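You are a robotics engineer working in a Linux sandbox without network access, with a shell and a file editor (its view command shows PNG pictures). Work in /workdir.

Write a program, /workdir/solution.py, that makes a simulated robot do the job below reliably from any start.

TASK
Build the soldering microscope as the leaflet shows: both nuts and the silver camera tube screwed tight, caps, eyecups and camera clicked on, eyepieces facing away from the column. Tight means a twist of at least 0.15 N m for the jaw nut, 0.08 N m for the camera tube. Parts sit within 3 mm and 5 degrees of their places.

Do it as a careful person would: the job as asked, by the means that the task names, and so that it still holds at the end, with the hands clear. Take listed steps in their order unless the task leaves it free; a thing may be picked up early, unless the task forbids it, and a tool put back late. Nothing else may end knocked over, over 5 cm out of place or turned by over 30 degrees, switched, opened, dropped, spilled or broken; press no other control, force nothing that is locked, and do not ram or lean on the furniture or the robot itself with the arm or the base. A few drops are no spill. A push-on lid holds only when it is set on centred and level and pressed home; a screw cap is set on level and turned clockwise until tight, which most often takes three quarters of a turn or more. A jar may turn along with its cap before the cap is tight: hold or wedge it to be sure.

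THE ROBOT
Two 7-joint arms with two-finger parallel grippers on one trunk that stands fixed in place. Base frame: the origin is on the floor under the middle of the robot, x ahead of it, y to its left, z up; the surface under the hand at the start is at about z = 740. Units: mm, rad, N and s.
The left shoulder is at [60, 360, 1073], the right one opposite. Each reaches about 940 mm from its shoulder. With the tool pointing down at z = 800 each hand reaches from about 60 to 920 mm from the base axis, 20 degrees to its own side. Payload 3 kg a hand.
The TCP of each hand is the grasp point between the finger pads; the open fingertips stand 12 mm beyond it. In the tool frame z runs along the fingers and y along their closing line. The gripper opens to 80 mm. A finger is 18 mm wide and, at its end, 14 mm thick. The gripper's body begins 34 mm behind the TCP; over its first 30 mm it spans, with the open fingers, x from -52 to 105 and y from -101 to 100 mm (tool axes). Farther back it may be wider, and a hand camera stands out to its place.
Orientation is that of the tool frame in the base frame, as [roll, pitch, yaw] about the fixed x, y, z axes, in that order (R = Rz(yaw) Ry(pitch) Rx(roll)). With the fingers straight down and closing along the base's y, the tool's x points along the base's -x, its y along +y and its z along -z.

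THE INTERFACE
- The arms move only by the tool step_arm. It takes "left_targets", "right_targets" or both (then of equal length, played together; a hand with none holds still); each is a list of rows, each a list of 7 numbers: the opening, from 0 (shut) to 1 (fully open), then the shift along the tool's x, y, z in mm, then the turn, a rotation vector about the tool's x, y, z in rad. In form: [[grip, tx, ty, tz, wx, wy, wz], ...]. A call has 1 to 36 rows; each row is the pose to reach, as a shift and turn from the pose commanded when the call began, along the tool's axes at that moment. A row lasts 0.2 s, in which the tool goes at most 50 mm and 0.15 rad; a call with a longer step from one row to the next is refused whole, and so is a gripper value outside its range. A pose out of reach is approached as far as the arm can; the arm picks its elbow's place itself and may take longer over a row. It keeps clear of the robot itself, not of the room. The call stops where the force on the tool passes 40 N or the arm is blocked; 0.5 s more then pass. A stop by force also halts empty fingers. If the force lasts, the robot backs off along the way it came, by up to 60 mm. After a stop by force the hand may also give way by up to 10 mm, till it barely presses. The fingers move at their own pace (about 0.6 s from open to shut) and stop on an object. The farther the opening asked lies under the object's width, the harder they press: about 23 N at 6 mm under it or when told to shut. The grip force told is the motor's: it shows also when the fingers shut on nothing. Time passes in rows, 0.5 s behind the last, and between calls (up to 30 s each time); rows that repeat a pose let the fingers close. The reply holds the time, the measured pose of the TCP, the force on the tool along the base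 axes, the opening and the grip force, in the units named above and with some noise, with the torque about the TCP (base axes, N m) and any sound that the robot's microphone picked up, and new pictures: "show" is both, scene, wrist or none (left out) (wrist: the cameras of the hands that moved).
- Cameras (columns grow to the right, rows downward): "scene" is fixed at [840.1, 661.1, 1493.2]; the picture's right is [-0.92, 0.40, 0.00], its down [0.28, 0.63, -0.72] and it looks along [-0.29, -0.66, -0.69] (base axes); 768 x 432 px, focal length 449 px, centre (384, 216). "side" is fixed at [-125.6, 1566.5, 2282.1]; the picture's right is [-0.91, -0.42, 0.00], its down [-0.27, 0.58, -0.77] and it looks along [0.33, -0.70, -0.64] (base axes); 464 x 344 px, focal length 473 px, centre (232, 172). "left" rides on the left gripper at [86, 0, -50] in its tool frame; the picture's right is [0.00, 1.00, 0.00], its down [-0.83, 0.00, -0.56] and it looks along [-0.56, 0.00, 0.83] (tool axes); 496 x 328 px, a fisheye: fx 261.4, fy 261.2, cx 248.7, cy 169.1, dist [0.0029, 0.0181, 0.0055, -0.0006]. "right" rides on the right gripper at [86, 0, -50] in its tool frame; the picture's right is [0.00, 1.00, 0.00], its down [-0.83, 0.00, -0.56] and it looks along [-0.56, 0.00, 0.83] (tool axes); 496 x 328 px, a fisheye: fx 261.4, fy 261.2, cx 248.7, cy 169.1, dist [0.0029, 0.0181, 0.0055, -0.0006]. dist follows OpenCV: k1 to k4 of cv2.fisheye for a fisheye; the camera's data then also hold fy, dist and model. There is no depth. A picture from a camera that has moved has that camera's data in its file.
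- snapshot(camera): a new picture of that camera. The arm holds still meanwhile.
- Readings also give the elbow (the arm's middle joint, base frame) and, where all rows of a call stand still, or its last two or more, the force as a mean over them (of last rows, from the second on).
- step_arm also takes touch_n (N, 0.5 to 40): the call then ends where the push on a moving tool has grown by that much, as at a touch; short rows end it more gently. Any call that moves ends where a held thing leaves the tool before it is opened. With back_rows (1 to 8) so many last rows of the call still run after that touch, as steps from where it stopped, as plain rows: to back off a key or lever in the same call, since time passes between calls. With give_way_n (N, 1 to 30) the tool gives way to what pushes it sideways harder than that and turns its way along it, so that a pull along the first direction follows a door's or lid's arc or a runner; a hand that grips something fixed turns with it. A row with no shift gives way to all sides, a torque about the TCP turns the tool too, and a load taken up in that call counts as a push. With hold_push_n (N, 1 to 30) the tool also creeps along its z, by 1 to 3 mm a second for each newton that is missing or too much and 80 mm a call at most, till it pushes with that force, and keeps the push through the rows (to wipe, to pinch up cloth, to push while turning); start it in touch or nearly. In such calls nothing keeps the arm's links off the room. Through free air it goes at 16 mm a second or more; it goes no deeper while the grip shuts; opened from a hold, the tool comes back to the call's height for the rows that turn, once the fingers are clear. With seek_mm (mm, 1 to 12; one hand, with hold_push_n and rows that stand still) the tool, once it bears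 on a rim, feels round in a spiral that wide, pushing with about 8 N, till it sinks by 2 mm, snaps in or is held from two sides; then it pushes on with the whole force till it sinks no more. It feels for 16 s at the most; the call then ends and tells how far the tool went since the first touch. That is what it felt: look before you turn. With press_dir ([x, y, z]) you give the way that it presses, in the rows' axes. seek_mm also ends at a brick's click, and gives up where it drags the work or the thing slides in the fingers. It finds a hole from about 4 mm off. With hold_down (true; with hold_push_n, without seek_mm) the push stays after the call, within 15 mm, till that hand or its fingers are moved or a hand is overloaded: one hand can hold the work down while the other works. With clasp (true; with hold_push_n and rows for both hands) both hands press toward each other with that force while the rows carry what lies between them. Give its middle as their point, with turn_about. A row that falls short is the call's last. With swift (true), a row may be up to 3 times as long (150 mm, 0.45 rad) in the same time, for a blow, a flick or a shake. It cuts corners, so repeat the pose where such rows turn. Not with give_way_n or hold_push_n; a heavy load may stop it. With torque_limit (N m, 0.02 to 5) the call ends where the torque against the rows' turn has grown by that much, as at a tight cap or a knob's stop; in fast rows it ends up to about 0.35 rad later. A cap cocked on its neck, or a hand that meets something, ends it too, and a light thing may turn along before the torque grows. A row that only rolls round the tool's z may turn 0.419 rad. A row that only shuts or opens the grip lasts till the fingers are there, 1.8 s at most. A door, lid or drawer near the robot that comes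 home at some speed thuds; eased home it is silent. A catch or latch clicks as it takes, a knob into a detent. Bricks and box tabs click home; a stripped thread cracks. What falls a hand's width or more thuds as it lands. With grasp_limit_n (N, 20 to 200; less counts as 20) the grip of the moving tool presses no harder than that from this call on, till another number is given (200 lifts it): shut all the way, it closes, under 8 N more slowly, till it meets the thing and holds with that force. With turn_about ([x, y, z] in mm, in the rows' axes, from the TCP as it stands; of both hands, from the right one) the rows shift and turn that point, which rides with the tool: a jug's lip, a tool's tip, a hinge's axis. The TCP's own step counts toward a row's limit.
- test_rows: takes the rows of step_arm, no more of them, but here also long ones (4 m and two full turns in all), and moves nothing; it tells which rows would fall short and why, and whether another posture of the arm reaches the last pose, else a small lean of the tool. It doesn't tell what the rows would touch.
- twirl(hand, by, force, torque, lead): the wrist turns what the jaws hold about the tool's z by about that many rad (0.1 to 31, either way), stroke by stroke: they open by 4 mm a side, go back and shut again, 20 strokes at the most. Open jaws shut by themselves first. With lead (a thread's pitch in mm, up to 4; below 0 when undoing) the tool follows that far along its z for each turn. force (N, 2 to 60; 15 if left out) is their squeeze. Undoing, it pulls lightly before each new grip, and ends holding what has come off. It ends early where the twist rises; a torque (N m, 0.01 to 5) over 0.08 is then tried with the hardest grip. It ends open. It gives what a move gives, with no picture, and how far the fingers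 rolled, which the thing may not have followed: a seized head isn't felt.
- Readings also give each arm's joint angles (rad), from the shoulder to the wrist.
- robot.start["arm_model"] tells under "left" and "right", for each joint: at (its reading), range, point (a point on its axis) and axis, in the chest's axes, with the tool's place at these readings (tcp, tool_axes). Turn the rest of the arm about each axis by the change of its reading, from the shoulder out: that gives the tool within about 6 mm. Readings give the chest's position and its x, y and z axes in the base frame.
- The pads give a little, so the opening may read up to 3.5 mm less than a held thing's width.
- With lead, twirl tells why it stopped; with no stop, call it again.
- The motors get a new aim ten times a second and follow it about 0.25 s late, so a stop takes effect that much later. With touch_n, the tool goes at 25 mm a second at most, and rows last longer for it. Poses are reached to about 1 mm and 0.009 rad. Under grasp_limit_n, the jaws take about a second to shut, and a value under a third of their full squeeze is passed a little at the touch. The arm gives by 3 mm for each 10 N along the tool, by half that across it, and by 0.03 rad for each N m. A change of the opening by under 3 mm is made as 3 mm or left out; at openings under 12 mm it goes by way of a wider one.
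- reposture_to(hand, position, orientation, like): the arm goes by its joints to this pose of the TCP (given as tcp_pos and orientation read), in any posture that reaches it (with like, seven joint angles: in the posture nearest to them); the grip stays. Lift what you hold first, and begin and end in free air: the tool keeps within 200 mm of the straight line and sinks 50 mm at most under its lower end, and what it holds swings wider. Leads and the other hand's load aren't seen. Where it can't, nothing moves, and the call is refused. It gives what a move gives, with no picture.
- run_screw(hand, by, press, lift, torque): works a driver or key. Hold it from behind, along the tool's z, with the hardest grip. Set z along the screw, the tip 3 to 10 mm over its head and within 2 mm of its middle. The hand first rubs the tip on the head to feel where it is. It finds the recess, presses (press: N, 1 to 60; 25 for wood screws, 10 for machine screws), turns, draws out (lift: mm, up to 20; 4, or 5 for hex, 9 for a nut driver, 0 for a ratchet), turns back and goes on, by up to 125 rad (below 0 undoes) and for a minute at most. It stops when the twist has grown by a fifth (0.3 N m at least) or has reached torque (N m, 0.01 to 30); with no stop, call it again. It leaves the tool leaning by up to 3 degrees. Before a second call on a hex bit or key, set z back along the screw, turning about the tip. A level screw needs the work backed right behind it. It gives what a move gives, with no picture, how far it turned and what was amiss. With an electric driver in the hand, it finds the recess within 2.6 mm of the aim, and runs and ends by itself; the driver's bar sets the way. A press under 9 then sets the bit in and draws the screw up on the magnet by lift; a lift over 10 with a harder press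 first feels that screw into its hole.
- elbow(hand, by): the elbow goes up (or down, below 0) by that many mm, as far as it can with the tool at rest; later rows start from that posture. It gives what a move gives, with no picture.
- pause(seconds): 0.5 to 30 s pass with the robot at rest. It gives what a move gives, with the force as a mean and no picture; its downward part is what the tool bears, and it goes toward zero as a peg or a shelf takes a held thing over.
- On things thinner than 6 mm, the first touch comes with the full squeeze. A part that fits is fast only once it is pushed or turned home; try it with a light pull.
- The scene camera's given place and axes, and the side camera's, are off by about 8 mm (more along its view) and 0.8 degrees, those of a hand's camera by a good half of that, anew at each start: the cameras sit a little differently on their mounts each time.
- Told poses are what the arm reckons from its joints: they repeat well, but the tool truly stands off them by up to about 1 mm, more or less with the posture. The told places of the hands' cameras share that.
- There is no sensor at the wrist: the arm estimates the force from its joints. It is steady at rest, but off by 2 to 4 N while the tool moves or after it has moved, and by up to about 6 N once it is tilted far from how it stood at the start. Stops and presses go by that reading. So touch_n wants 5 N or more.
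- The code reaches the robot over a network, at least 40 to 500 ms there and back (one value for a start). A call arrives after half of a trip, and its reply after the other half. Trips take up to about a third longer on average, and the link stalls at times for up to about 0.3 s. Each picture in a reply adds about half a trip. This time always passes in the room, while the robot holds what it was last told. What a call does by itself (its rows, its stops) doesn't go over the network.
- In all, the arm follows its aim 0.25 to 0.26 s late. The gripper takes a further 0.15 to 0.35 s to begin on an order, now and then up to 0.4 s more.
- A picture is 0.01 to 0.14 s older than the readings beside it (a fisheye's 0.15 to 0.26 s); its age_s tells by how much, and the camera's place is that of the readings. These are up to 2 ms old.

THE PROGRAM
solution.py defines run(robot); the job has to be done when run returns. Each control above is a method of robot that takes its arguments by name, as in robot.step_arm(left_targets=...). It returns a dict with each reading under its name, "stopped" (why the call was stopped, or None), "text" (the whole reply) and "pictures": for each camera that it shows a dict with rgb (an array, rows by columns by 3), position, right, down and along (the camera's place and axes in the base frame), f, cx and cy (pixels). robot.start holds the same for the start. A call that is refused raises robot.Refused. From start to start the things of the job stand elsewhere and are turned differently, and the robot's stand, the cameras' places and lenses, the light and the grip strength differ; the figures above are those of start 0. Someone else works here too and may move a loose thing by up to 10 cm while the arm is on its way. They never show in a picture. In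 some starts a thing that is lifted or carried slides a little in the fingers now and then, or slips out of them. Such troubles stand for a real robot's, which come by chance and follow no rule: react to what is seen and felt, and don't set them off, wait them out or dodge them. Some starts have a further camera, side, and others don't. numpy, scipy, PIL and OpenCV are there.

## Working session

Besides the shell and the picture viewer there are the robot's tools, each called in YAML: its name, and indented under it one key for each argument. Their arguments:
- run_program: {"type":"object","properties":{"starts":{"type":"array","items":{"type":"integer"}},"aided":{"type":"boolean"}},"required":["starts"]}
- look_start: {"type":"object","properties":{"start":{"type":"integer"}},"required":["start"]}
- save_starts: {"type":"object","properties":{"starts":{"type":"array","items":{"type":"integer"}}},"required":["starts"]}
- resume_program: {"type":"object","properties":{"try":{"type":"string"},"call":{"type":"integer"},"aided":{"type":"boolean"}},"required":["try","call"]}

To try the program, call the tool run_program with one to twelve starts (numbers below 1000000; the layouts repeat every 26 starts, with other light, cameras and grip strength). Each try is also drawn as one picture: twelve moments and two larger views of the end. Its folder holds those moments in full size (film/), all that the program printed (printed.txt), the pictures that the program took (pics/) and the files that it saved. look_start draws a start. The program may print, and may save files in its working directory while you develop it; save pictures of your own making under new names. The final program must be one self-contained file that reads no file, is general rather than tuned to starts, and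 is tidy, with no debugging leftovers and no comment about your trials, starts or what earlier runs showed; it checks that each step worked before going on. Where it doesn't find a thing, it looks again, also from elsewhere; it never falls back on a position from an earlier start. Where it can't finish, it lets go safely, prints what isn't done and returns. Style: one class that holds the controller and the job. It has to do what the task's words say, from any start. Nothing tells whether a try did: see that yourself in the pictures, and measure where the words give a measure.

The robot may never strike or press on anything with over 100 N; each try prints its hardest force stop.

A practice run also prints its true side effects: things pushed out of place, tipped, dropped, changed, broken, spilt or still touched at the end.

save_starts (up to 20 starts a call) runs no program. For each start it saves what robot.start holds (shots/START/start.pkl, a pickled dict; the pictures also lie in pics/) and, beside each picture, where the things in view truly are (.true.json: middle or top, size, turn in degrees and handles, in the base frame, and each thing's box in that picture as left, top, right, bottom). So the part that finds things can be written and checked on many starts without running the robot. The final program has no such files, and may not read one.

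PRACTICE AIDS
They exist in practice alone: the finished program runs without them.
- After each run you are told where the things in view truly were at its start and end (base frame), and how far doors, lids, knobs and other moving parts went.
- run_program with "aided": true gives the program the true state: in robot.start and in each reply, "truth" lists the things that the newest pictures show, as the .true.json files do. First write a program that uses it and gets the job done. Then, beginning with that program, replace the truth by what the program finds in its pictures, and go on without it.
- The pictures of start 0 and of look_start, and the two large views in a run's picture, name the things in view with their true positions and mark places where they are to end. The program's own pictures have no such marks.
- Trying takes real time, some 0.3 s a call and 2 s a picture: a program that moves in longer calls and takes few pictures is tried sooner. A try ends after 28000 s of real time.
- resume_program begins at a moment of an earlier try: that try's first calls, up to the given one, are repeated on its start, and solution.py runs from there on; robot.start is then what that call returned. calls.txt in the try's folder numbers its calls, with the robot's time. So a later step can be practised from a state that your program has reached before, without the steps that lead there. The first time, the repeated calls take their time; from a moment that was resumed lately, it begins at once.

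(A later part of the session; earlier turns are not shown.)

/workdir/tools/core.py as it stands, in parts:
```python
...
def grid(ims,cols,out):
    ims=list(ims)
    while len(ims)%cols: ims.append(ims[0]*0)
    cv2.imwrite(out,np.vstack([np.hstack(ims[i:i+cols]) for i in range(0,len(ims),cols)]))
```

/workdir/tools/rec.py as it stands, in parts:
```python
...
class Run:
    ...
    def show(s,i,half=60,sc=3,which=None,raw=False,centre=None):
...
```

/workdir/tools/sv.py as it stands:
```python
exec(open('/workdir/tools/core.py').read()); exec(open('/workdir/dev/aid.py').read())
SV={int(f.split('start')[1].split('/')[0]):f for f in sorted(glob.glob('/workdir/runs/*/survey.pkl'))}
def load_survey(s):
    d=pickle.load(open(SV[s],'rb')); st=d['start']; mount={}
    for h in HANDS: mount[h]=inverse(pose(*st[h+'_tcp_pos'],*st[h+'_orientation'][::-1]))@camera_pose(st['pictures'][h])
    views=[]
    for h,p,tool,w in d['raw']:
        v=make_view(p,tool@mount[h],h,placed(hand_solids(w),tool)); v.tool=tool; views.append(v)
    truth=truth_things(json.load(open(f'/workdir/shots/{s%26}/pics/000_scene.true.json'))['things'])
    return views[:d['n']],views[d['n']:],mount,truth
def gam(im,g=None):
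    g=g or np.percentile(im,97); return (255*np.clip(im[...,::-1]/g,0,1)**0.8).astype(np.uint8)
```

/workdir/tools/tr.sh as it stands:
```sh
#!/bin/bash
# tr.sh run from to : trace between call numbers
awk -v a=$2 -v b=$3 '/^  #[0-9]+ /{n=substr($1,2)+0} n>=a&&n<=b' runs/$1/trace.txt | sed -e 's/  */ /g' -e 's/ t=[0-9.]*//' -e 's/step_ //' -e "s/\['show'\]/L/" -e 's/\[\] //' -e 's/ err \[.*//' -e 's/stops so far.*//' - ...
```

```bash
cd /workdir && cat runs/035_start114/brief.txt; echo; cat tools/ins.py; python tools/ins.py column 035 2>&1 | cut -c1-250
```

```text
#48 SEARCH ['jaw'] [547. 336.]; #275 SCREWED first nut 3 -1.7; #401 SCREWED second nut 3 -2.5; #429 not in: column; #446 not in: column; #463 not in: column; #480 not in: column; #482 TROUBLE it does not go on; #482 ASIDE column [778. 111.]; #517 not in: column; #543 not in: column; #566 not in: column; #589 not in: column; #591 TROUBLE it does not go on; #591 ASIDE column [779. 110.]; #627 not in: column; #644 not in: column; #661 not in: column; #678 not in: column; #680 TROUBLE it does not go on; #680 ASIDE column [778. 111.]; #715 not in: column; #732 not in: column; #749 not in: column; #775 not in: column; #777 TROUBLE it does not go on; #777 ASIDE column [780. 110.]; #812 not in: column; #827 not in: column; #845 not in: column; #862 not in: column; #864 TROUBLE it does not go on; #864 ASIDE column [781. 111.]; #915 ASIDE sleeve [566. 320.]; #1165 SCREWED tube 3 -0.1; #1227 TROUBLE the eyepiece is not in the fingers; #1229 SEARCH ['eyepiece'] [ 703. -384.]; #1237 SEARCH ['eyepiece'] [ 635. -452.]; #1253 ASIDE eyepiece [ 566. -400.]; #1264 SEARCH ['eyepiece'] [ 566. -400.]; #1340 slid cup [ 6 -6 10]; #1341 slid cup [ -7   5 -13]; #1361 slid cup [ 6 -6  9]; #1367 slid cup [-6  5 -8]
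import glob,re,sys
kind=sys.argv[1]
for n in sys.argv[2:]:
  for f in sorted(glob.glob(f'/workdir/runs/{n}*/trace.txt')):
    on=False; out=[]
    for l in open(f):
        if l.startswith('* pick'):
            on=l.split()[2]==kind
            if on: out.append('\n   PICK '+' '.join(l.split(']')[1].split()[:2])); G=[]
            continue
        if l.startswith('== before'): on=False
        if not on: continue
        m=re.match(r'\s+\[\d+\] (\w+) (\S+) sup ([\d.]+) seen (\d+) move \[(.*?)\]',l)
        if m:
            v=[float(x) for x in m[5].split()]
            if m[1]=='gauge': G.append((float(m[3]),v)); continue
            if m[1]=='insert': out.append(f'T{m[3][1:]}')
        if G:
            b=G[0]
            for g in G[1:3]:
                if g[0]>.25 and g[0]>1.15*b[0]: b=g
            w=G[1][1]
            out.append(f'g{b[0]:.2f}'.replace('0.','.')+(f'[{b[1][0]:.1f},{b[1][1]:.1f},{b[1][2]:.1f},{b[1][4]:.0f}]' if b is not G[0] else f'(y{b[1][1]:.1f};{w[0]:.1f},{w[2]:.1f})')); G=[]
        if 'seek_mm' in l: out.append('SEEK')
        if l.startswith('* inserted'): v=[float(x) for x in l.split('[')[1].split(']')[0].split()]; out.append(f"{'IN' if 'True' in l else 'NOT'}{v[0]:.1f},{v[1]:.1f},{v[2]:.1f}{'!' if 'snap' in l else ''}\n       ")
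        if l.startswith('* TROUBLE'): out.append('TROUBLE '+l[10:40].strip())
    print(f.split('/')[3],re.sub(r'\n +\n','\n',' '.join(out)).rstrip())
035_start113 
   PICK left -30 g.52[0.9,0.1,-0.6,-0] g.64(y0.0;0.1,-0.1) T.58 g.53(y0.0;0.2,-0.1) IN0.1,-0.9,-0.1
035_start114 
   PICK left 30 g.68(y0.1;0.1,-0.1) g.58(y0.1;-0.1,-0.1) T.67 g.68[-1.0,0.1,-1.2,1] g.72[0.1,0.0,0.0,0] g.71[-0.1,-0.0,0.3,0] g.76[-0.2,-0.0,0.3,0] g.75(y-0.0;-0.0,0.0) SEEK g.73(y0.0;-0.0,0.1) NOT-0.6,2.5,49.0
        g.66[-0.1,-0.0,-0.7,-2] T.64 g.72[0.4,0.0,0.2,1] g.68[-0.4,-0.0,0.8,1] g.51(y-0.0;0.1,0.3) g.57[0.5,0.0,0.0,1] g.58[0.4,0.1,-0.0,1] SEEK g.57(y0.0;-0.1,-0.2) NOT-0.4,0.6,49.6
        g.66[-1.0,0.0,-1.3,-4] T.66 g.73[0.3,-0.1,0.4,1] g.65[-0.2,-0.0,0.7,1] g.61[0.6,0.0,0.1,1] g.56[0.6,0.1,0.1,1] g.58[0.2,0.0,0.1,0] SEEK g.59[0.2,0.0,-0.1,0] NOT-0.2,1.8,50.4
        g.68[-1.8,-0.0,-1.1,-5] T.67 g.63[0.3,-0.1,0.1,1] g.70[0.3,-0.1,-0.0,0] g.73[-0.2,-0.0,0.3,1] g.71[-0.1,-0.0,0.3,1] g.69(y-0.0;-0.1,0.0) SEEK g.72[-0.1,0.0,0.1,-0] NOT0.3,-0.7,49.5
        TROUBLE it does not go on g.71[1.3,0.0,0.4,-3] g.68(y0.0;0.1,-0.1) 
   PICK left 30 g.64(y0.1;0.3,-0.4) g.55(y0.1;0.1,-0.3) T.62 g.61[-0.5,0.1,-1.6,1] g.70[-0.2,-0.0,0.4,1] g.74[-0.3,-0.0,0.4,0] g.72[-0.1,-0.0,0.2,0] g.70(y-0.0;-0.0,0.1) SEEK g.68(y-0.0;-0.1,0.4) NOT0.4,-1.2,49.3
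        g.60[-0.3,-0.0,-0.6,-3] T.67 g.61[-0.1,-0.0,0.3,1] g.57[-0.1,-0.0,0.2,0] g.55[-0.8,-0.1,0.7,1] g.56[-1.1,-0.1,0.9,0] g.55(y-0.0;-0.5,0.4) g.57(y-0.0;-0.4,0.3) g.57(y-0.0;-0.3,0.2) NOT1.0,2.7,46.5
        g.65[2.0,0.2,-2.7,-5] T.65 g.59[-0.2,0.0,0.2,0] g.51(y0.0;0.4,-0.2) g.60(y0.0;0.1,-0.0) g.62(y-0.0;0.0,0.0) g.62(y0.0;0.1,-0.0) NOT0.7,-0.5,46.3
        g.67[2.3,0.3,-3.1,-5] T.66 g.60(y0.0;-0.0,0.0) g.65[-0.2,-0.0,0.1,-0] g.58(y-0.0;0.1,0.0) g.61(y0.0;-0.1,0.1) NOT1.1,1.6,46.3
        TROUBLE it does not go on g.69[4.2,0.2,-1.9,-5] g.74[3.1,0.2,-2.4,-1] g.71(y0.0;0.0,-0.0) 
   PICK left 30 g.66(y0.2;0.6,-0.4) g.57(y0.3;0.4,-0.3) T.67 g.67[-0.7,0.1,-1.3,1] g.71[0.1,0.0,0.0,0] g.71[-0.1,0.0,0.2,0] g.72(y0.0;-0.1,0.1) g.76[-0.1,-0.0,0.2,0] SEEK g.75[-0.2,-0.0,0.3,-0] NOT0.4,0.1,49.6
        g.63[-0.2,0.0,-0.7,-2] T.66 g.62[0.4,0.0,-0.0,1] g.69[0.1,0.0,0.1,1] g.75[-0.1,-0.0,0.3,1] g.74[-0.1,-0.0,0.3,0] g.75(y-0.0;-0.0,0.0) SEEK g.67(y0.0;0.1,0.1) NOT-0.8,-0.1,49.3
        g.63[-0.2,0.0,-0.8,-3] T.67 g.63[0.2,0.0,0.2,1] g.69[0.2,0.0,0.1,0] g.68[0.0,-0.0,0.1,0] g.74[-0.1,-0.0,0.3,1] g.74(y-0.0;-0.1,0.1) SEEK g.71(y-0.0;-0.1,-0.0) NOT-0.1,-0.1,49.5
        g.63[-0.3,-0.0,-0.7,-2] T.67 g.68[0.4,0.0,0.1,1] g.71[-0.0,0.0,0.4,1] g.70[-0.1,-0.0,0.4,1] g.63[0.1,0.0,0.1,1] g.55(y0.0;-0.0,0.1) SEEK g.62(y0.0;0.1,-0.1) NOT0.3,-1.4,48.5
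        TROUBLE it does not go on g.75[1.3,0.0,-0.2,-4] g.75(y-0.0;0.1,-0.1) 
   PICK left 30 g.50[1.2,0.5,-0.8,-0] g.52(y0.3;-2.0,-0.8) T.67 g.64[-1.5,0.2,-0.9,1] g.70[-0.2,0.1,0.2,0] g.72[-0.0,0.0,0.2,0] g.75[-0.2,0.0,0.3,0] g.73(y-0.0;0.0,-0.0) SEEK g.68(y-0.0;-0.1,0.3) NOT-0.3,-1.4,49.5
        g.64[-0.3,-0.0,-0.6,-3] T.63 g.71[-0.1,0.0,0.3,1] g.62[0.1,-0.0,0.2,1] g.59[0.2,0.0,0.0,0] g.57[0.2,0.1,0.0,0] g.59(y0.0;0.1,-0.0) SEEK g.60[0.1,0.0,-0.5,0] NOT0.1,-1.2,49.9
        g.64[-0.7,0.1,-1.2,-4] T.65 g.71[0.3,-0.1,0.4,2] g.68[-0.2,-0.1,0.6,1] g.59[0.1,0.0,0.4,1] g.54[0.3,0.0,0.2,1] g.57[0.3,0.1,0.0,0] SEEK g.59[-0.1,-0.0,-0.3,0] NOT-0.3,1.1,49.5
        g.65[-0.7,0.0,-1.3,-4] T.67 g.66[0.1,-0.1,0.3,1] g.70[-0.0,-0.0,0.3,1] g.65[-0.2,-0.0,0.4,1] g.54[-0.8,-0.1,0.9,1] g.59(y-0.0;0.1,-0.1) g.60(y-0.0;-0.0,0.0) g.65(y0.0;-0.1,0.1) NOT0.1,0.6,46.5
        TROUBLE it does not go on g.69[3.8,0.2,-1.3,-5] g.66(y0.0;0.0,-0.0) 
   PICK left 30 g.74(y0.1;0.0,0.0) g.58(y0.1;-0.7,-1.7) T.68 g.67[-1.0,0.1,-1.2,1] g.72[-0.1,0.0,0.2,1] g.75[-0.2,-0.0,0.2,0] g.73[-0.0,-0.0,0.2,1] g.74(y0.0;-0.0,0.0) SEEK g.67(y-0.0;-0.1,0.4) NOT-0.4,-1.2,49.5
        g.59[-0.2,-0.0,-0.8,-3] T.65 g.63[-0.1,-0.0,0.3,1] g.55(y-0.0;-0.4,0.4) g.56(y-0.0;-0.5,0.4) SEEK g.62(y-0.0;-0.5,0.4) NOT0.6,-1.7,48.7
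        g.54[-0.1,-0.0,-1.2,-4] T.66 g.63[0.1,-0.0,0.0,0] g.55[-0.5,-0.1,0.6,1] g.55[-0.2,-0.1,0.3,1] g.52[-0.5,-0.1,0.4,0] g.50(y-0.0;-0.5,0.3) SEEK g.54[-0.2,0.0,-0.3,0] NOT-0.0,-1.7,47.0
        g.62[1.0,0.1,-2.0,-4] T.65 g.65[0.3,0.1,0.1,1] g.74[0.1,0.1,0.2,1] g.69[-0.1,0.0,0.4,1] g.65[-0.2,-0.0,0.3,0] g.66(y0.0;-0.3,0.2) SEEK g.61(y-0.0;-0.5,0.4) NOT0.6,-0.5,48.4
        TROUBLE it does not go on g.74[1.4,0.0,0.2,-4] g.64(y0.0;0.1,-0.1) 
   PICK left 30 g.67(y0.1;0.3,-0.3) g.57(y0.2;0.2,-0.3) T.69 g.63[-0.6,0.1,-1.4,1] g.69[-0.1,0.0,0.1,0] g.69(y0.0;-0.1,0.1) g.74[-0.1,-0.0,0.5,1] IN-1.9,0.9,6.8
035_start115 
035_start116 
   PICK left -15 g.60[0.1,0.4,-0.3,-0] g.50(y0.1;-0.3,-0.8) T.57 g.45(y0.0;-0.1,-0.0) IN-0.1,-0.1,-0.4
```

```bash
cd /workdir && export OMP_NUM_THREADS=1 OPENBLAS_NUM_THREADS=1; tools/tr.sh 035_start114 409 424 150 | grep -v "^ #"; 
```

```text
 [101] gauge column sup 0.68 seen 30 move [-0. 0.06 -0.03 0. 0.01 0. ]
 [102] gauge column sup 0.68 seen 29 move [ 0.06 0.13 -0.14 0.03 0.02 0.04]
 [103] gauge column sup 0.68 seen 29 move [ 0.08 0.13 -0.15 0.03 0.02 0.04]
 [104] gauge column sup 0.58 seen 97 move [-0.03 0.1 -0.06 0.05 -0.05 -0. ]
 [105] gauge column sup 0.57 seen 97 move [-0.06 0.12 -0.1 0.05 -0.05 -0.01]
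 [106] gauge column sup 0.57 seen 97 move [-0.06 0.12 -0.1 0.05 -0.05 -0.01]
 [107] locate_work base sup 0.66 seen 289 move [ 0.4 -0.48 -0.74 0. 0.01 0.25]
 [108] insert base sup 0.67 seen 288 move [ 0.05 -0.02 -0.08 0. 0.1 0.02]
 [109] gauge column sup 0.46 seen 33 move [-0. 0.02 -0.01 0. 0.01 0. ]
 [110] gauge column sup 0.68 seen 34 move [-1. 0.05 -1.18 0.01 1.1 -0.07]
 [111] gauge column sup 0.68 seen 34 move [-0.99 0.05 -1.21 0.01 1.1 -0.07]
* slid column [-1. -1.2 1.1]
 [112] gauge column sup 0.56 seen 31 move [ 0.03 0.01 -0.02 0. 0.05 -0. ]
 [113] gauge column sup 0.72 seen 32 move [ 0.09 0.02 0.04 0.03 0.32 -0.04]
 [114] gauge column sup 0.72 seen 32 move [ 0.14 0.02 0.01 0.03 0.31 -0.04]
 [115] gauge column sup 0.54 seen 31 move [ 0.01 0. -0. 0. 0.02 -0. ]
 [116] gauge column sup 0.71 seen 31 move [-0.13 -0.01 0.28 0.03 0.5 -0.03]
 [117] gauge column sup 0.71 seen 31 move [-0.17 -0.01 0.31 0.03 0.51 -0.03]
 [118] gauge column sup 0.59 seen 32 move [ 0.02 -0. -0. 0. 0.04 -0. ]
 [119] gauge column sup 0.76 seen 33 move [-0.19 -0. 0.27 0.01 0.39 -0.01]
 [120] gauge column sup 0.76 seen 33 move [-0.22 -0.01 0.29 0.01 0.39 -0.01]
```

```bash
cd /workdir && export OMP_NUM_THREADS=1 OPENBLAS_NUM_THREADS=1; cat > /tmp/v.py <<'EOF'
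exec(open('/workdir/tools/rec.py').read())
r=Run('035_start114/'); ims=[]
for i in (101,104,109,110,119):
    ims+=r.show(i,110,1.8,which=[0],raw=i in(101,109,119),centre=[0,0,90])
ims+=r.show(104,110,1.8,which=[1],centre=[0,0,90])
grid(ims,3,'/tmp/o.png')
EOF
python /tmp/v.py
```

```text
(no output)
```

View /tmp/o.png

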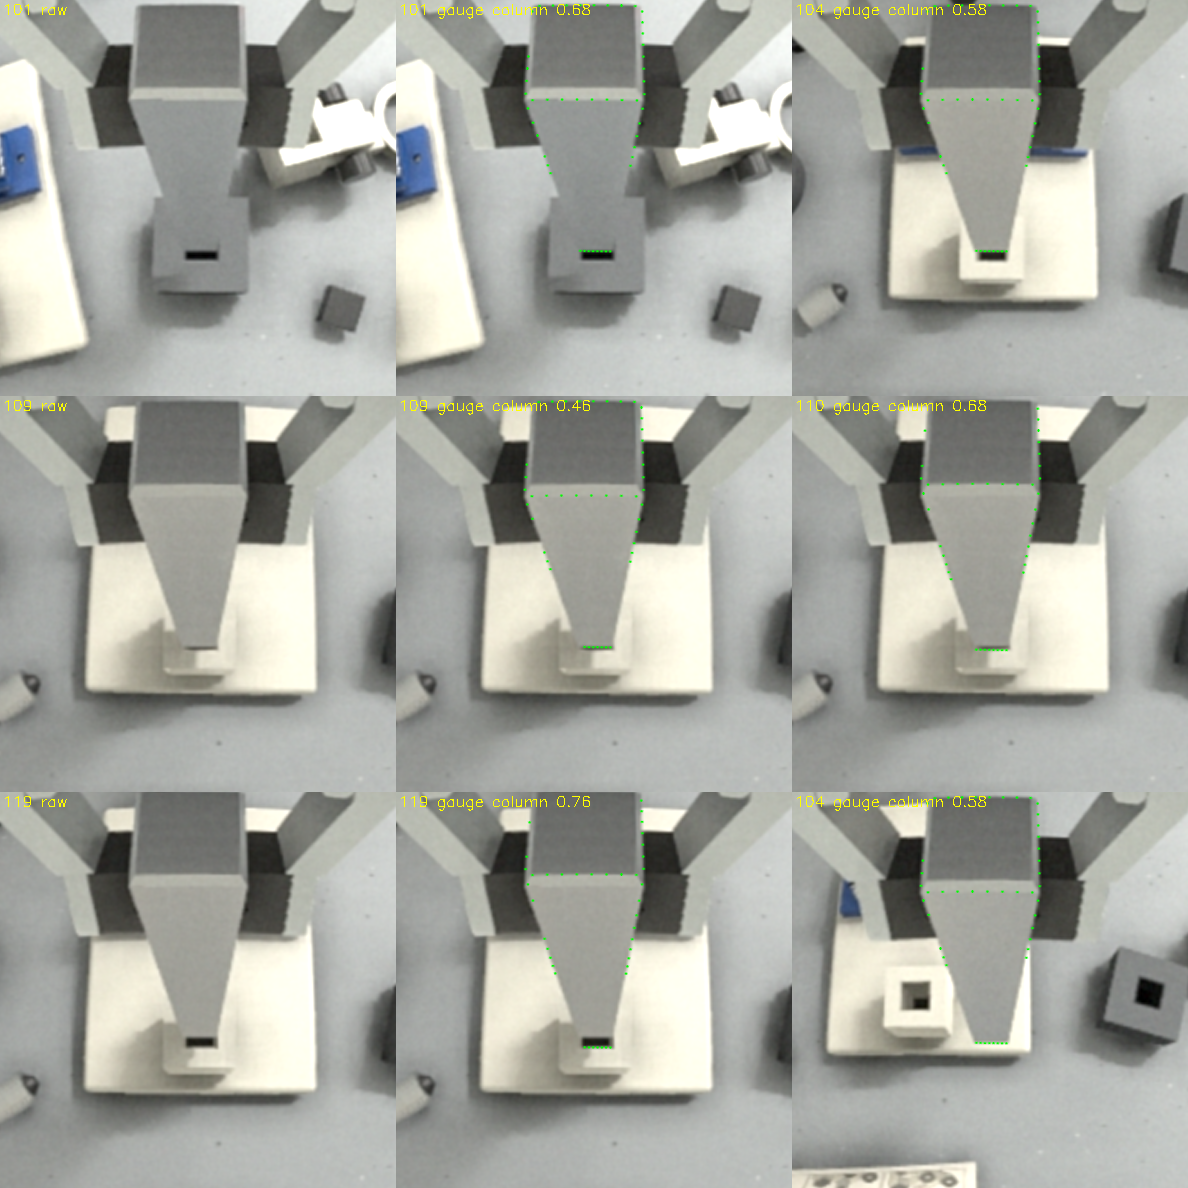

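```bash
cd /workdir && export OMP_NUM_THREADS=1 OPENBLAS_NUM_THREADS=1; python tools/ins.py cup 035 | cut -c1-330; python tools/ins.py tube 035 | cut -c1-330;  python tools/ins.py cap 035_start113 | cut -c1-250; tools/tr.sh 035_start113 572 634 150 | grep -v "^ #"
```

```text
035_start113 
   PICK right 0 g.44(y0.1;0.1,-0.2) g.62(y0.2;-0.1,0.1) T.67 g.53(y0.0;0.1,0.9) IN1.1,-0.6,-0.4!
   PICK right 0 g.53(y0.1;0.2,-0.6) g.65(y0.3;-0.0,-0.3) T.72 g.38(y0.2;-0.6,0.3) IN2.2,-0.3,-0.3!
035_start114 
   PICK right 0 g.10(y-0.0;-1.0,-0.2) g.16(y-0.1;-0.5,-0.9) T.59 g.32[-7.5,0.2,5.2,-13] g.28(y0.1;0.3,-1.1) IN0.9,-0.4,-1.3!
   PICK right 0 g.26[5.8,-0.4,-6.3,9] g.52[-6.3,-1.8,4.6,-8] T.74 g.47[-1.1,1.3,1.0,-1] g.52(y0.3;1.2,-0.6) IN0.8,-1.7,-0.5!
035_start115 
035_start116 
   PICK right -15 g.42(y-0.2;1.6,-2.0) g.55(y-0.5;-0.1,-0.2) T.56 g.46(y0.2;0.5,-0.4) IN-0.2,-1.3,-1.0!
   PICK right 0 g.45(y-0.2;0.7,-0.2) g.48(y-0.4;0.8,-0.5) T.60 g.45(y0.2;0.6,-0.3) IN0.5,-2.3,-1.0!
035_start113 
   PICK right -90 g.66(y0.1;0.3,-0.1) g.60(y0.1;0.2,-0.2) T.56 g.12(y-0.0;0.5,-1.1) g.46[8.2,0.0,-9.2,15] g.18(y-0.0;0.3,-0.8) g.47[8.0,-0.0,-9.1,15] IN0.0,0.4,2.8
035_start114 
   PICK right 90 g.50(y0.1;0.3,0.3) g.70(y0.2;0.3,0.2) T.49 g.66(y0.0;0.2,0.0) IN-0.1,0.0,2.8
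035_start115 
035_start116 
   PICK right 75 g.61(y0.1;0.0,-0.3) g.73(y0.1;0.3,-0.4) T.58 g.65(y0.0;-0.0,0.0) IN0.1,0.1,3.4
035_start113 
   PICK left 0 g.45[0.4,0.1,-0.5,2] g.22(y0.1;0.9,-0.9) T.32 TROUBLE the left hand stopped short: o g.30[-1.1,-0.2,-2.3,-3] g.29[-6.2,-0.1,-7.8,1] g.45[10.3,0.4,-7.0,-13] g.44(y0.1;-0.1,0.1) 
   PICK left 0 g.46[0.5,0.1,-1.0,2] g.24(y0.1;0.2,-0.2) T.31 TROUBLE the left hand stopped short: o g.11(y-0.0;-0.6,-2.0) g.26(y0.1;0.4,-0.4) g.14(y-0.0;1.6,-2.0) g.03(y-0.0;-0.4,0.3) 
   PICK left 0 TROUBLE the cap is not where it was 
   PICK left 105 g.58(y0.1;0.7,-0.2) g.59(y0.1;0.7,-0.2) T.00 g.56(y0.0;0.7,-0.3) g.58(y0.0;1.0,-0.4) SEEK g.62(y0.0;0.2,-0.0) NOT3.4,-1.2,12.5
        g.62(y-0.0;0.9,-0.3) T.20 g.49(y0.0;0.7,-0.3) g.58(y0.0;0.9,-0.3) SEEK g.63(y-0.0;0.2,-0.0) NOT3.4,-0.6,12.9
        g.63(y-0.0;0.9,-0.3) T.12 g.46(y0.0;0.5,-1.1) g.60(y0.0;0.5,-0.2) SEEK g.61(y0.0;0.2,-0.1) NOT2.9,0.1,12.1
        g.63(y-0.0;0.9,-0.3) T.19 g.53(y0.0;0.9,-0.3) g.58(y0.0;0.9,-0.4) SEEK g.62(y-0.0;0.5,-0.2) NOT2.4,-1.2,12.7
        TROUBLE it does not go on g.67(y0.0;0.3,-0.0) 
   PICK left 120 g.57(y0.1;0.3,0.1) g.57(y0.0;0.2,0.0) 
   PICK left 60 g.72(y0.1;-0.2,-0.1) g.70(y-0.0;0.9,-0.6) 
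   PICK left 0 g.61(y0.0;-0.8,0.4) g.67(y0.1;0.1,-0.2) T.35 g.64(y0.0;0.2,-0.2) IN-0.2,0.3,-0.0!
* pick cap [586.25 342.96 739.56] left 0 [ 0. 0. 13.8] 0.0 1.0 0.1
 [201] pick cap sup 0.00 seen 59 move [ 0.03 -0.08 -0. 0. 0. 0.02]
* TROUBLE the cap is not where it was
* SEARCH ['cap'] [586. 343.]
 cand cap 439,287,-1d(1,0,0):0.07/61 439,304,-1d(1,0,0):0.05/78 440,382,-0d(1,0,0):0.04/80 579,255,1d(1,0,0):0.00/119 455,404,-0:0.00/112
 cand cap 802,455,-0d(1,0,0):0.69/64 802,456,0:0.50/72 802,456,0d(0,0,1):0.50/72 578,-318,20:0.14/94 579,-318,19d(0,0,1):0.15/95
* SEARCH ['cap'] [802. 455.]
 cand cap 801,455,-0d(1,0,0):0.81/75 793,450,14d(0,0,-1):0.37/99 793,450,14d(0,0,1):0.37/100 786,447,0d(1,0,0):0.09/78 817,458,0d(1,0,0):0.04/74
* pick cap [793.89 450.79 753.33] left 105 [4.83 0. 7.71] 0.0 3.0 4.5
 [202] pick cap sup 0.75 seen 56 move [ 0.44 -0.07 0.33 -0.65 1.18 0.82]
 [203] pick cap sup 0.77 seen 74 move [ 0.22 0.18 0.73 -0.32 0.67 -0.09]
 [204] pick cap sup 0.81 seen 130 move [ 0.12 0.09 0.45 -0.34 0.56 -0.05]
 [205] gauge cap sup 0.58 seen 102 move [-0.06 0.07 0.04 -0.02 -0.43 0.03]
 [206] gauge cap sup 0.62 seen 102 move [ 0.73 0.14 -0.19 -0.01 -2.64 0.06]
 [207] gauge cap sup 0.62 seen 102 move [ 0.83 0.13 -0.24 -0.01 -2.77 0.06]
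```

```bash
cd /workdir && export OMP_NUM_THREADS=1 OPENBLAS_NUM_THREADS=1; tools/tr.sh 035_start113 528 573 190 | grep -v "gauge cap sup 0.[01]"| cut -c1-170; grep -n "gauge cup\|gauge tube" runs/035_start114/trace.txt | head -12;  grep -n "gauge tube" runs/035_start113/trace.txt | head -30 | cut -c1-100
```

```text
 #528 l L p=[ 732.3 65.3 1022.4] F=[-0.5 0.1 -0.6] Tz=0.01 w=27.4 g=42.9 
 #529 l L p=[ 672.4 86.1 1022.9] F=[ 0.2 -0.2 -0.3] Tz=-0.01 w=27.4 g=43.8 
 #530 l L p=[ 672. 10.8 1022.9] F=[ 0.5 0. -1.8] Tz=0.1 w=27.4 g=42.9 
 #531 l p=[ 732. 65. 1022.5] F=[-2. -0.5 0.6] Tz=0.03 w=27.4 g=43.2 
 [152] gauge cap sup 0.22 seen 259 move [ 0.04 0.06 -0.01 0.12 -0.18 0.08]
 [153] gauge cap sup 0.22 seen 260 move [ 0.9 0.09 -0.87 0.09 -1.47 0.09]
 [154] gauge cap sup 0.24 seen 261 move [ 2.44 0.08 -1.93 0.05 -13.43 0.03]
 [155] gauge cap sup 0.42 seen 148 move [-3.52 -0.41 0.66 0.13 14.88 -0.08]
* slid cap [-6.6 20.1 30.3]
 [156] locate_work column+arm sup 0.54 seen 885 move [-0.17 -0.01 0.7 0. -0.08 -0.01]
 [157] insert column sup 0.32 seen 78 move [-0.58 0.36 -0.04 0. 0.02 0.16]
 #532 l L p=[ 739.5 64.6 1011. ] F=[ 0.5 -0.8 0.5] Tz=0.05 w=27.4 g=43.6 left hand out of reach, approached as far as the arm can: row 3 (row 3: the arm is stretched; sho
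* TROUBLE the left hand stopped short: out of reach
 #533 l p=[ 738.1 65.5 1022.7] F=[-1.2 -1.2 -0.5] Tz=-0.16 w=27.4 g=42.9 
* ASIDE cap [587. 344.]
 #534 repos l p=[ 692.1 86.8 1079.4] F=[-0.1 -0.5 -0.7] Tz=-0.08 w=27.4 g=43.2 
 #535 repos l p=[587. 344.1 824.1] F=[-0.9 0.3 0.8] Tz=0.26 w=27.4 g=42.6 
 #536 l L p=[602.6 345.3 837.7] F=[-0.8 -0.2 0.1] Tz=-0.19 w=27.4 g=43.2 
 [159] gauge cap sup 0.30 seen 50 move [-1.11 -0.18 -2.28 0.02 -3.08 -0. ]
 [160] gauge cap sup 0.28 seen 82 move [ 10.22 0.07 -1.25 -0.09 -16.26 0.09]
* slid cap [ 10.2 -1.3 -16.3]
 #537 l L p=[592.4 344.6 839.2] F=[-0.2 0. 0.6] Tz=-0.19 w=27.4 g=42.9 
 [163] gauge cap sup 0.29 seen 69 move [-6.25 -0.11 -7.77 0.02 0.93 -0. ]
 [164] gauge cap sup 0.43 seen 50 move [-2.62 -0.09 -4.03 0.02 -3.55 -0.01]
* slid cap [-6.3 -7.8 0.9]
 #538 l L p=[596. 344.9 829.7] F=[-1.1 -0.7 -0.2] Tz=0.03 w=27.4 g=43.2 
 [165] gauge cap sup 0.31 seen 67 move [-0.01 -0.02 -0.01 0.01 -0. -0. ]
 [166] gauge cap sup 0.31 seen 67 move [-0.04 -0.05 -0. 0. -0. 0. ]
 [167] gauge cap sup 0.45 seen 89 move [ 10.26 0.36 -6.98 -0.02 -13.17 0.05]
* slid cap [ 10.3 -7. -13.2]
 #539 l L p=[586.5 344.4 823.5] F=[-0.6 -1.1 0.9] Tz=0.12 w=27.4 g=43.4 
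 [168] gauge cap sup 0.44 seen 90 move [0. 0.06 0. 0.01 0.05 0.06]
 [169] gauge cap sup 0.44 seen 100 move [-0.11 0.16 0.11 0.04 -0.05 0.03]
 [170] gauge cap sup 0.44 seen 100 move [-0.13 0.16 0.12 0.04 -0.08 0.03]
 #540 l ['touch_n'] p=[586.1 344.7 790.9] F=[ 0.1 -0.4 -0.2] Tz=-0.01 w=27.4 g=43.2 
 #541 l ['touch_n'] p=[585.9 343.7 780.3] F=[-1.1 -0.7 0.3] Tz=0.16 w=27.4 g=42.9 
 #542 l ['touch_n'] p=[586.1 343.6 760.9] F=[-0.9 -0.1 -0.4] Tz=-0.1 w=27.4 g=43.0 
 #543 l ['touch_n'] p=[586.9 343.8 754.1] F=[-1.1 -0.4 0.3] Tz=-0.07 w=27.4 g=42.8 stopped in row 8 (left hand): touch
 #544 l p=[585.9 344.3 754.1] F=[-1.2 -1.4 0.8] Tz=0.12 w=27.4 g=42.5 
 #545 l p=[585.7 343.9 754.2] F=[-1.2 -0.4 1. ] Tz=0.07 w=37.4 g=0.0 
 #546 l p=[586. 343.8 768.8] F=[-1.2 0.2 -0.4] Tz=-0.13 w=37.4 g=0.1 
 #547 l p=[586.7 343.4 823.5] F=[-0.2 -0.7 -0.2] Tz=0.05 w=37.4 g=0.1 
* pick cap [587.18 344.28 739.86] left 0 [ 0. 0. 13.8] 0.0 0.8 0.0
 #548 repos l p=[587.3 344.5 823.5] F=[-0.9 -0.2 0.3] Tz=0.04 w=37.4 g=0.0 
 #549 l L p=[587.1 344.4 823.3] F=[-1.1 -0.1 0.5] Tz=0.05 w=37.4 g=0.1 
 [171] pick cap sup 0.71 seen 59 move [-0.69 -1.35 -0.04 0. -0. 0.23]
 #550 l L p=[586.2 343.1 778.6] F=[-1.3 -2.2 -0.2] Tz=0.15 w=37.4 g=0.1 
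 [172] pick cap sup 0.78 seen 74 move [-0.2 0.09 -0.2 0. -0. 0.08]
 [173] pick cap sup 0.76 seen 133 move [-0.05 -0.07 -0.06 0. -0. 0.01]
 #551 l ['touch_n'] p=[586.1 343.1 753.6] F=[-0.6 -0.5 1.3] Tz=0.09 w=37.4 g=0.0 
 #552 l p=[586.1 343. 753.6] F=[-0.7 -0.7 1.1] Tz=0.1 w=27.4 g=42.6 
 #553 l p=[586.4 343.1 768.5] F=[-0.9 -0.9 -0.1] Tz=-0.04 w=27.4 g=42.9 
 #554 l p=[586.2 343.1 823.5] F=[-1. -0.7 -0.6] Tz=0.03 w=27.4 g=43.0 
 #555 l L p=[586.3 343.1 823.5] F=[-0.4 -0.1 -0.4] Tz=0.06 w=27.4 g=43.0 
 [174] gauge cap sup 0.40 seen 99 move [-0.07 0.05 -0.13 0.06 0.21 -0.01]
 [175] gauge cap sup 0.46 seen 91 move [ 0.5 0.13 -1.04 0.05 1.68 0.03]
 [176] gauge cap sup 0.46 seen 91 move [ 0.55 0.13 -1.09 0.06 1.83 0.02]
 #556 repos l p=[586.9 344.6 900.4] F=[-1.1 -0.4 -0.4] Tz=0.01 w=27.4 g=43.1 
 #557 repos l p=[ 733.1 64.7 1023.3] F=[-0.7 -0.7 0.1] Tz=0.09 w=27.4 g=42.8 
 #558 l L p=[ 733.1 64.7 1023.2] F=[-0.6 -0.7 -0.1] Tz=0.1 w=27.4 g=43.1 
 #559 l L p=[ 673.2 85.8 1023.1] F=[-1. 0. -0.3] Tz=0.01 w=27.4 g=42.9 
 #560 l L p=[ 672.4 10.4 1023.3] F=[-1.3 -0.7 0.5] Tz=0.26 w=27.4 g=43.2 
 #561 l p=[ 733.4 65. 1023.5] F=[-0.3 -0.1 -0.7] Tz=-0.01 w=27.4 g=42.4 
 [177] gauge cap sup 0.24 seen 274 move [ 0.03 0.09 -0.05 0.23 0.58 0. ]
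 [178] gauge cap sup 0.25 seen 259 move [ 0.23 0.11 -0.2 0.2 1.08 0. ]
 [179] gauge cap sup 0.21 seen 322 move [ 13.25 0.54 -2.95 0.01 -16.26 0.19]
 [180] gauge cap sup 0.49 seen 143 move [-2.92 -0.41 -0.37 0.02 16. -0.01]
* slid cap [-5.6 19.1 31.4]
 [181] locate_work column+arm sup 0.55 seen 892 move [ 0.53 -0.21 0.05 -0. -0.03 -0.13]
 [182] insert column sup 0.31 seen 84 move [-0.44 0.49 -0.07 -0. 0.03 0.17]
 #562 l L p=[ 738.8 64.4 1012.5] F=[-1.2 -0.4 0.7] Tz=0.04 w=27.4 g=43.0 left hand out of reach, approached as far as the arm can: row 3 (row 3: the arm is stretched; sho
* TROUBLE the left hand stopped short: out of reach
 #563 l p=[ 737.3 65.6 1022.7] F=[0. 0.2 0.4] Tz=-0.14 w=27.4 g=43.0 
* ASIDE cap [586. 343.]
 #564 repos l p=[ 691.3 85.9 1079.9] F=[-0.8 0.4 0.7] Tz=0.05 w=27.4 g=43.1 
 #565 repos l p=[586.8 344.5 824.1] F=[-1.2 -0.1 0.7] Tz=0.1 w=27.4 g=43.0 
 #566 l L p=[600.9 343.7 836.6] F=[-1.8 0.1 0.2] Tz=0.05 w=27.4 g=43.0 
 [184] gauge cap sup 0.24 seen 44 move [-0.61 -0.14 -2.05 0.03 -4.8 -0.01]
 [185] gauge cap sup 0.25 seen 75 move [ 13.57 0.27 -2.63 -0.02 -18.77 0.04]
 [186] gauge cap sup 0.40 seen 56 move [-0.61 -0.26 4.1 -0.02 -4.43 0.06]
* slid cap [ 7.4 4.7 11. ]
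 #567 l L p=[598.9 343.3 845.3] F=[-0.3 -0.9 0.1] Tz=-0.26 w=27.4 g=43.2 
 [187] gauge cap sup 0.26 seen 42 move [ 0. 0.08 -0.01 -0.06 0.01 0.05]
 [188] gauge cap sup 0.26 seen 44 move [ 0.38 0.13 -0.36 -0.03 0.44 0.02]
 [189] gauge cap sup 0.26 seen 44 move [ 0.84 0.04 -0.73 -0.01 1.29 0.01]
 [190] gauge cap sup 0.41 seen 28 move [-4.92 -0.24 -7.88 0.07 -2.61 -0. ]
 [191] gauge cap sup 0.48 seen 52 move [-1.34 0.21 1.54 -0.24 -3.37 0.28]
* slid cap [ 5.6 20. 12. ]
 #568 l L p=[611.8 345.3 861.4] F=[-0.3 -1. -0.5] Tz=-0.3 w=27.4 g=43.1 
 [194] gauge cap sup 0.20 seen 38 move [ 0.94 0.14 -3.53 -0.04 4.2 0.04]
 [195] gauge cap sup 0.47 seen 50 move [ 2.55 0. 5.67 -0.08 -4.88 0.2 ]
* slid cap [ 9. 24.3 10.5]
 #569 l L p=[628.5 347. 879.1] F=[ 1.1 -1. 0.5] Tz=-0.33 w=27.4 g=43.2 
 [198] gauge cap sup 0.21 seen 24 move [-3.02 0.09 -6.23 -0.06 7.73 0.07]
 [199] gauge cap sup 0.40 seen 35 move [ 2.15 -0.02 -0.56 -0.01 7.49 0.13]
 [200] gauge cap sup 0.49 seen 48 move [ 1.21 -0.01 2.35 -0.03 -2.65 0.18]
* slid cap [ 8.4 20.7 12.7]
 #570 l ['touch_n'] p=[628.5 347. 879.1] F=[ 1.2 -1.1 0.4] Tz=-0.38 w=27.4 g=43.3 left hand out of reach, approached as far as the arm can: row 1 (row 1: the arm is stret
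 #571 l p=[628.5 347. 879.1] F=[ 1.2 -1.1 0.5] Tz=-0.35 w=27.4 g=43.2 
 #572 l p=[628.5 347. 879.1] F=[ 1.1 -0.9 0.6] Tz=-0.35 w=37.4 g=0.0 heard: thud
* pick cap [586.25 342.96 739.56] left 0 [ 0. 0. 13.8] 0.0 1.0 0.1
 #573 repos l p=[586.6 342.6 823.4] F=[ 0.3 -0.9 0.3] Tz=-0.08 w=37.4 g=0.0 
2024:  [746] gauge tube sup 0.50 seen 110 move [ 0.08  0.13  0.1  -0.03 -0.11  0.09] err [0.18 0.17 0.17]
2025:  [747] gauge tube sup 0.49 seen 112 move [ 0.33  0.28  0.3  -0.02 -0.08  0.07] err [0.4  0.24 0.34]
2026:  [748] gauge tube sup 0.49 seen 112 move [ 0.34  0.28  0.3  -0.02 -0.07  0.07] err [0.4  0.24 0.35]
2033:  [749] gauge tube sup 0.70 seen 343 move [ 0.21  0.2   0.12 -0.02  0.15  0.06] err [0.2  0.19 0.19]
2034:  [750] gauge tube sup 0.71 seen 340 move [ 0.34  0.25  0.19 -0.01  0.18  0.06] err [0.26 0.21 0.25]
2035:  [751] gauge tube sup 0.71 seen 340 move [ 0.34  0.25  0.2  -0.01  0.18  0.06] err [0.27 0.21 0.25]
2043:  [758] gauge tube sup 0.66 seen 120 move [ 0.05  0.04  0.02 -0.01  0.05 -0.03] err [0.17 0.17 0.17]
2044:  [759] gauge tube sup 0.66 seen 120 move [ 0.23  0.09  0.02 -0.    0.08 -0.03] err [0.35 0.24 0.33]
2045:  [760] gauge tube sup 0.66 seen 120 move [ 0.24  0.09  0.02 -0.    0.08 -0.03] err [0.36 0.24 0.33]
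2448:  [890] gauge cup sup 0.10 seen 116 move [-0.01 -0.03 -0.01  0.04  0.06 -0.  ] err [0.19 0.18 0.18]
2449:  [891] gauge cup sup 0.17 seen 105 move [-1.02 -0.23 -0.23  0.04  2.72  0.  ] err [0.74 0.3  0.58]
2450:  [892] gauge cup sup 0.15 seen 124 move [ 3.89 -0.09 -5.19 -0.    1.09 -0.  ] err [0.66 0.28 0.47]
1384:  [350] gauge tube sup 0.66 seen 115 move [ 0.06  0.12 -0.02 -0.02  0.63  0.17] err [0.17 0.17 
1385:  [351] gauge tube sup 0.67 seen 115 move [ 0.26  0.25 -0.08 -0.01  0.8   0.16] err [0.34 0.24 
1386:  [352] gauge tube sup 0.67 seen 115 move [ 0.26  0.25 -0.08 -0.01  0.8   0.16] err [0.34 0.24 
1394:  [353] gauge tube sup 0.60 seen 364 move [ 0.11  0.11 -0.06 -0.01 -0.04  0.14] err [0.2  0.19 
1395:  [354] gauge tube sup 0.60 seen 367 move [ 0.25  0.12 -0.19 -0.   -0.15  0.19] err [0.28 0.21 
1396:  [355] gauge tube sup 0.61 seen 368 move [ 0.25  0.12 -0.19 -0.   -0.15  0.18] err [0.28 0.21 
1404:  [362] gauge tube sup 0.12 seen 38 move [ 0.02 -0.01  0.    0.   -0.09  0.05] err [0.19 0.18 0
1405:  [363] gauge tube sup 0.22 seen 40 move [ 0.51 -0.12 -1.1   0.   -1.72  0.01] err [1.36 0.26 0
1406:  [364] gauge tube sup 0.12 seen 29 move [ 0.27 -0.18 -1.41  0.   -0.4   0.01] err [2.63 0.29 0
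1407:  [365] gauge tube sup 0.54 seen 31 move [ 0.22  0.12  4.61 -0.01  3.36 -0.04] err [1.67 0.27 1
1408:  [366] gauge tube sup 0.55 seen 31 move [-1.99  0.06 -2.47 -0.01 -0.2  -0.02] err [1.64 0.27 1
1409:  [367] gauge tube sup 0.42 seen 7 move [ 3.51  0.01  5.13 -0.    5.65 -0.  ] err [2.63 0.38 2.
1410:  [368] gauge tube sup 0.46 seen 6 move [ 2.46  0.03  3.55 -0.01  4.56 -0.01] err [2.67 0.38 2.
1411:  [369] gauge tube sup 0.49 seen 24 move [ 0.16 -0.11  1.81  0.    2.43  0.03] err [2.05 0.27 1
1412:  [370] gauge tube sup 0.47 seen 26 move [-3.22 -0.08 -5.48 -0.    0.69  0.04] err [2.19 0.27 1
1413:  [371] gauge tube sup 0.45 seen 7 move [ 4.56  0.01  6.67 -0.    4.86 -0.  ] err [2.56 0.37 1.
1414:  [372] gauge tube sup 0.42 seen 6 move [ 1.95  0.01  2.82 -0.    2.1  -0.  ] err [2.57 0.39 1.
1415:  [373] gauge tube sup 0.41 seen 6 move [ 0.93  0.03  1.28 -0.01  1.2  -0.  ] err [2.61 0.39 2.
1416:  [374] gauge tube sup 0.45 seen 25 move [-1.63  0.02 -0.5   0.    2.47 -0.01] err [1.62 0.27 0
1419:  [375] gauge tube sup 0.07 seen 89 move [-0.01 -0.03  0.    0.03  0.01 -0.04] err [0.19 0.17 0
1420:  [376] gauge tube sup 0.22 seen 96 move [-3.31  0.12 -3.25  0.01 -2.18 -0.07] err [0.9  0.25 0
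1421:  [377] gauge tube sup 0.46 seen 98 move [ 8.2   0.   -9.21  0.   15.04  0.05] err [0.41 0.25 0
1424:  [378] gauge tube sup 0.18 seen 40 move [ 0.   -0.02 -0.01  0.   -0.04  0.05] err [0.19 0.17 0
1425:  [379] gauge tube sup 0.25 seen 43 move [ 0.27 -0.12 -0.8   0.   -1.19  0.06] err [1.33 0.25 0
1426:  [380] gauge tube sup 0.24 seen 42 move [ 0.23 -0.12 -0.91  0.   -1.44  0.02] err [1.63 0.26 0
1427:  [381] gauge tube sup 0.52 seen 31 move [ 0.22  0.08  4.77 -0.    3.45 -0.03] err [1.67 0.27 1
1428:  [382] gauge tube sup 0.56 seen 30 move [-2.13  0.03 -2.36 -0.    0.2  -0.01] err [1.65 0.27 1
1429:  [383] gauge tube sup 0.40 seen 10 move [ 4.35  0.06  6.35 -0.02  5.44 -0.  ] err [2.58 0.37 2
1430:  [384] gauge tube sup 0.40 seen 8 move [ 2.64  0.08  3.75 -0.03  4.73 -0.01] err [2.66 0.37 2.
1431:  [385] gauge tube sup 0.49 seen 23 move [ 0.24 -0.14  1.94  0.    2.56  0.03] err [2.28 0.28 1
```

```bash
cd /workdir && export OMP_NUM_THREADS=1 OPENBLAS_NUM_THREADS=1; grep -n "gauge cup" runs/035_start114/trace.txt | awk '{print $2,$6,$8}' | tr '\n' ';'; cat > /tmp/v.py <<'EOF'
exec(open('/workdir/tools/rec.py').read())
r=Run('035_start113/'); ims=[]
ims+=r.show(152,90,1.65,raw=True)[:4]
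ims+=r.show(174,90,1.65,raw=True)
ims+=r.show(362,90,1.65,raw=True)
r=Run('035_start114/')
ims+=r.show(890,90,1.65,raw=True)
I=[i for i,x in enumerate(r.R) if x['who']=='gauge' and x['kind']=='cup' and x['doubt'][0]<0.5]; print(I)
for i in I[2:5]: ims+=r.show(i,90,1.65,raw=True,which=[0])
grid(ims,4,'/tmp/o.png')
EOF
python /tmp/v.py; tools/tr.sh 035_start114 1318 1345 100 | grep "^ #"
```

```text
[890] 0.10 116;[891] 0.17 105;[892] 0.15 124;[893] 0.16 339;[894] 0.21 326;[895] 0.24 377;[902] 0.14 258;[903] 0.27 220;[904] 0.32 218;[905] 0.43 99;[906] 0.28 237;[907] 0.31 235;[908] 0.32 230;[912] 0.11 121;[913] 0.19 127;[914] 0.26 139;[915] 0.28 365;[916] 0.28 361;[917] 0.52 332;[924] 0.18 242;[925] 0.47 215;[926] 0.48 214;[927] 0.52 261;[928] 0.56 246;[929] 0.56 246;[890, 893, 902, 906, 912, 915, 924, 927]
 #1318 r p=[ 615.7 -25.8 1021.6] F=[ 1.3 1.4 -2.1] Tz=-0.24 w=28.4 g=41.8 
 #1319 r p=[ 616.2 -26.5 1021.4] F=[ 1.3 1.3 -2.4] Tz=-0.39 w=39.2 g=0.0 
 #1320 r p=[ 607.4 -26.3 1033.1] F=[ 4.6 1.6 -3.1] Tz=-0.41 w=39.2 g=0.1 
 #1321 r p=[ 574.5 -24.2 1076.2] F=[ 2.6 0.8 -1.3] Tz=-0.25 w=39.2 g=0.1 
 #1322 r L p=[ 574.7 -24.2 1076.3] F=[ 2.2 0.8 -1. ] Tz=-0.22 w=39.2 g=0.1 
 #1323 r L p=[ 522.1 22.2 1035.8] F=[ 3.6 0.2 -0.2] Tz=-0.2 w=39.2 g=0.0 
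 #1324 r L p=[ 614.1 16.5 1103.1] F=[ 0.6 1.2 -2.7] Tz=-0.18 w=39.2 g=0.0 
 #1325 r p=[ 575.1 -24.9 1076.2] F=[2.7 2.3 0.4] Tz=-0.4 w=39.2 g=0.0 
 #1326 repos r p=[ 480.2 -260.3 1079.5] F=[ 3.7 2.1 -2.5] Tz=-0.23 w=39.2 g=0.0 
 #1327 repos r p=[ 480.1 -260.6 825. ] F=[ 2. 0.4 -0.1] Tz=-0.07 w=39.2 g=0.0 
 #1328 r L p=[ 480. -260.6 824.9] F=[ 1.9 0.5 -0.4] Tz=-0.09 w=46.4 g=0.1 
 #1329 r L p=[ 480. -259.7 781. ] F=[ 2.6 2. -1.3] Tz=-0.24 w=46.4 g=0.1 
 #1330 r ['touch_n'] p=[ 479.3 -260. 756.5] F=[ 0.4 1.7 -1.5] Tz=-0.09 w=46.4 g=0.0 
 #1331 r p=[ 479.7 -259.9 757.2] F=[ 0.2 1.5 -1.5] Tz=-0.27 w=22.4 g=7.5 
 #1332 r p=[ 479.8 -260.4 771.3] F=[ 1.3 2.6 -3.5] Tz=-0.19 w=22.4 g=7.2 
 #1333 r p=[ 479. -260. 824.5] F=[ 3.2 1.3 -1.7] Tz=-0.15 w=22.4 g=6.7 
 #1334 r L p=[ 479.3 -259.8 824.7] F=[ 2.7 1.6 -1.3] Tz=-0.15 w=22.4 g=6.8 
 #1335 repos r p=[ 479.1 -260.3 990.5] F=[ 2. 1. -2.] Tz=-0.22 w=22.4 g=7.5 
 #1336 repos r p=[ 565. -84.5 1083.5] F=[ 1.1 2.9 -2.2] Tz=-0.45 w=22.4 g=6.5 
 #1337 r L p=[ 565. -84.9 1083.7] F=[ 1.3 3. -2.2] Tz=-0.46 w=22.4 g=6.5 
 #1338 r L p=[ 613.4 -27.4 1115.7] F=[ 0.8 -0.1 -2.4] Tz=-0.17 w=22.4 g=6.7 
 #1339 r L p=[ 552.7 -23.9 1072.3] F=[ 3.3 2. -0.8] Tz=-0.23 w=22.4 g=6.7 
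 #1340 r p=[ 564.7 -84.7 1083.9] F=[ 2.5 3.9 -1.4] Tz=-0.46 w=22.4 g=6.5 
 #1341 r L p=[ 590.1 -79.6 1049.6] F=[-0.2 2.1 -0.8] Tz=-0.41 w=33.2 g=42.6 
 #1342 r L p=[ 586.4 -86.8 1054.1] F=[ 2.8 2.2 -1.4] Tz=-0.37 w=34.8 g=42.0 
 #1343 r ['touch_n'] p=[ 591.1 -88.1 1047.1] F=[ 2.5 1.6 -1. ] Tz=-0.29 w=34.8 g=41.7 
 #1344 r ['touch_n'] p=[ 596.9 -86.9 1040. ] F=[0. 1.2 0.2] Tz=-0.2 w=34.8 g=41.9 stopped in row 9 (
 #1345 r p=[ 596.9 -86.9 1040. ] F=[0.1 1.2 0.1] Tz=-0.19 w=34.8 g=42.0 
```

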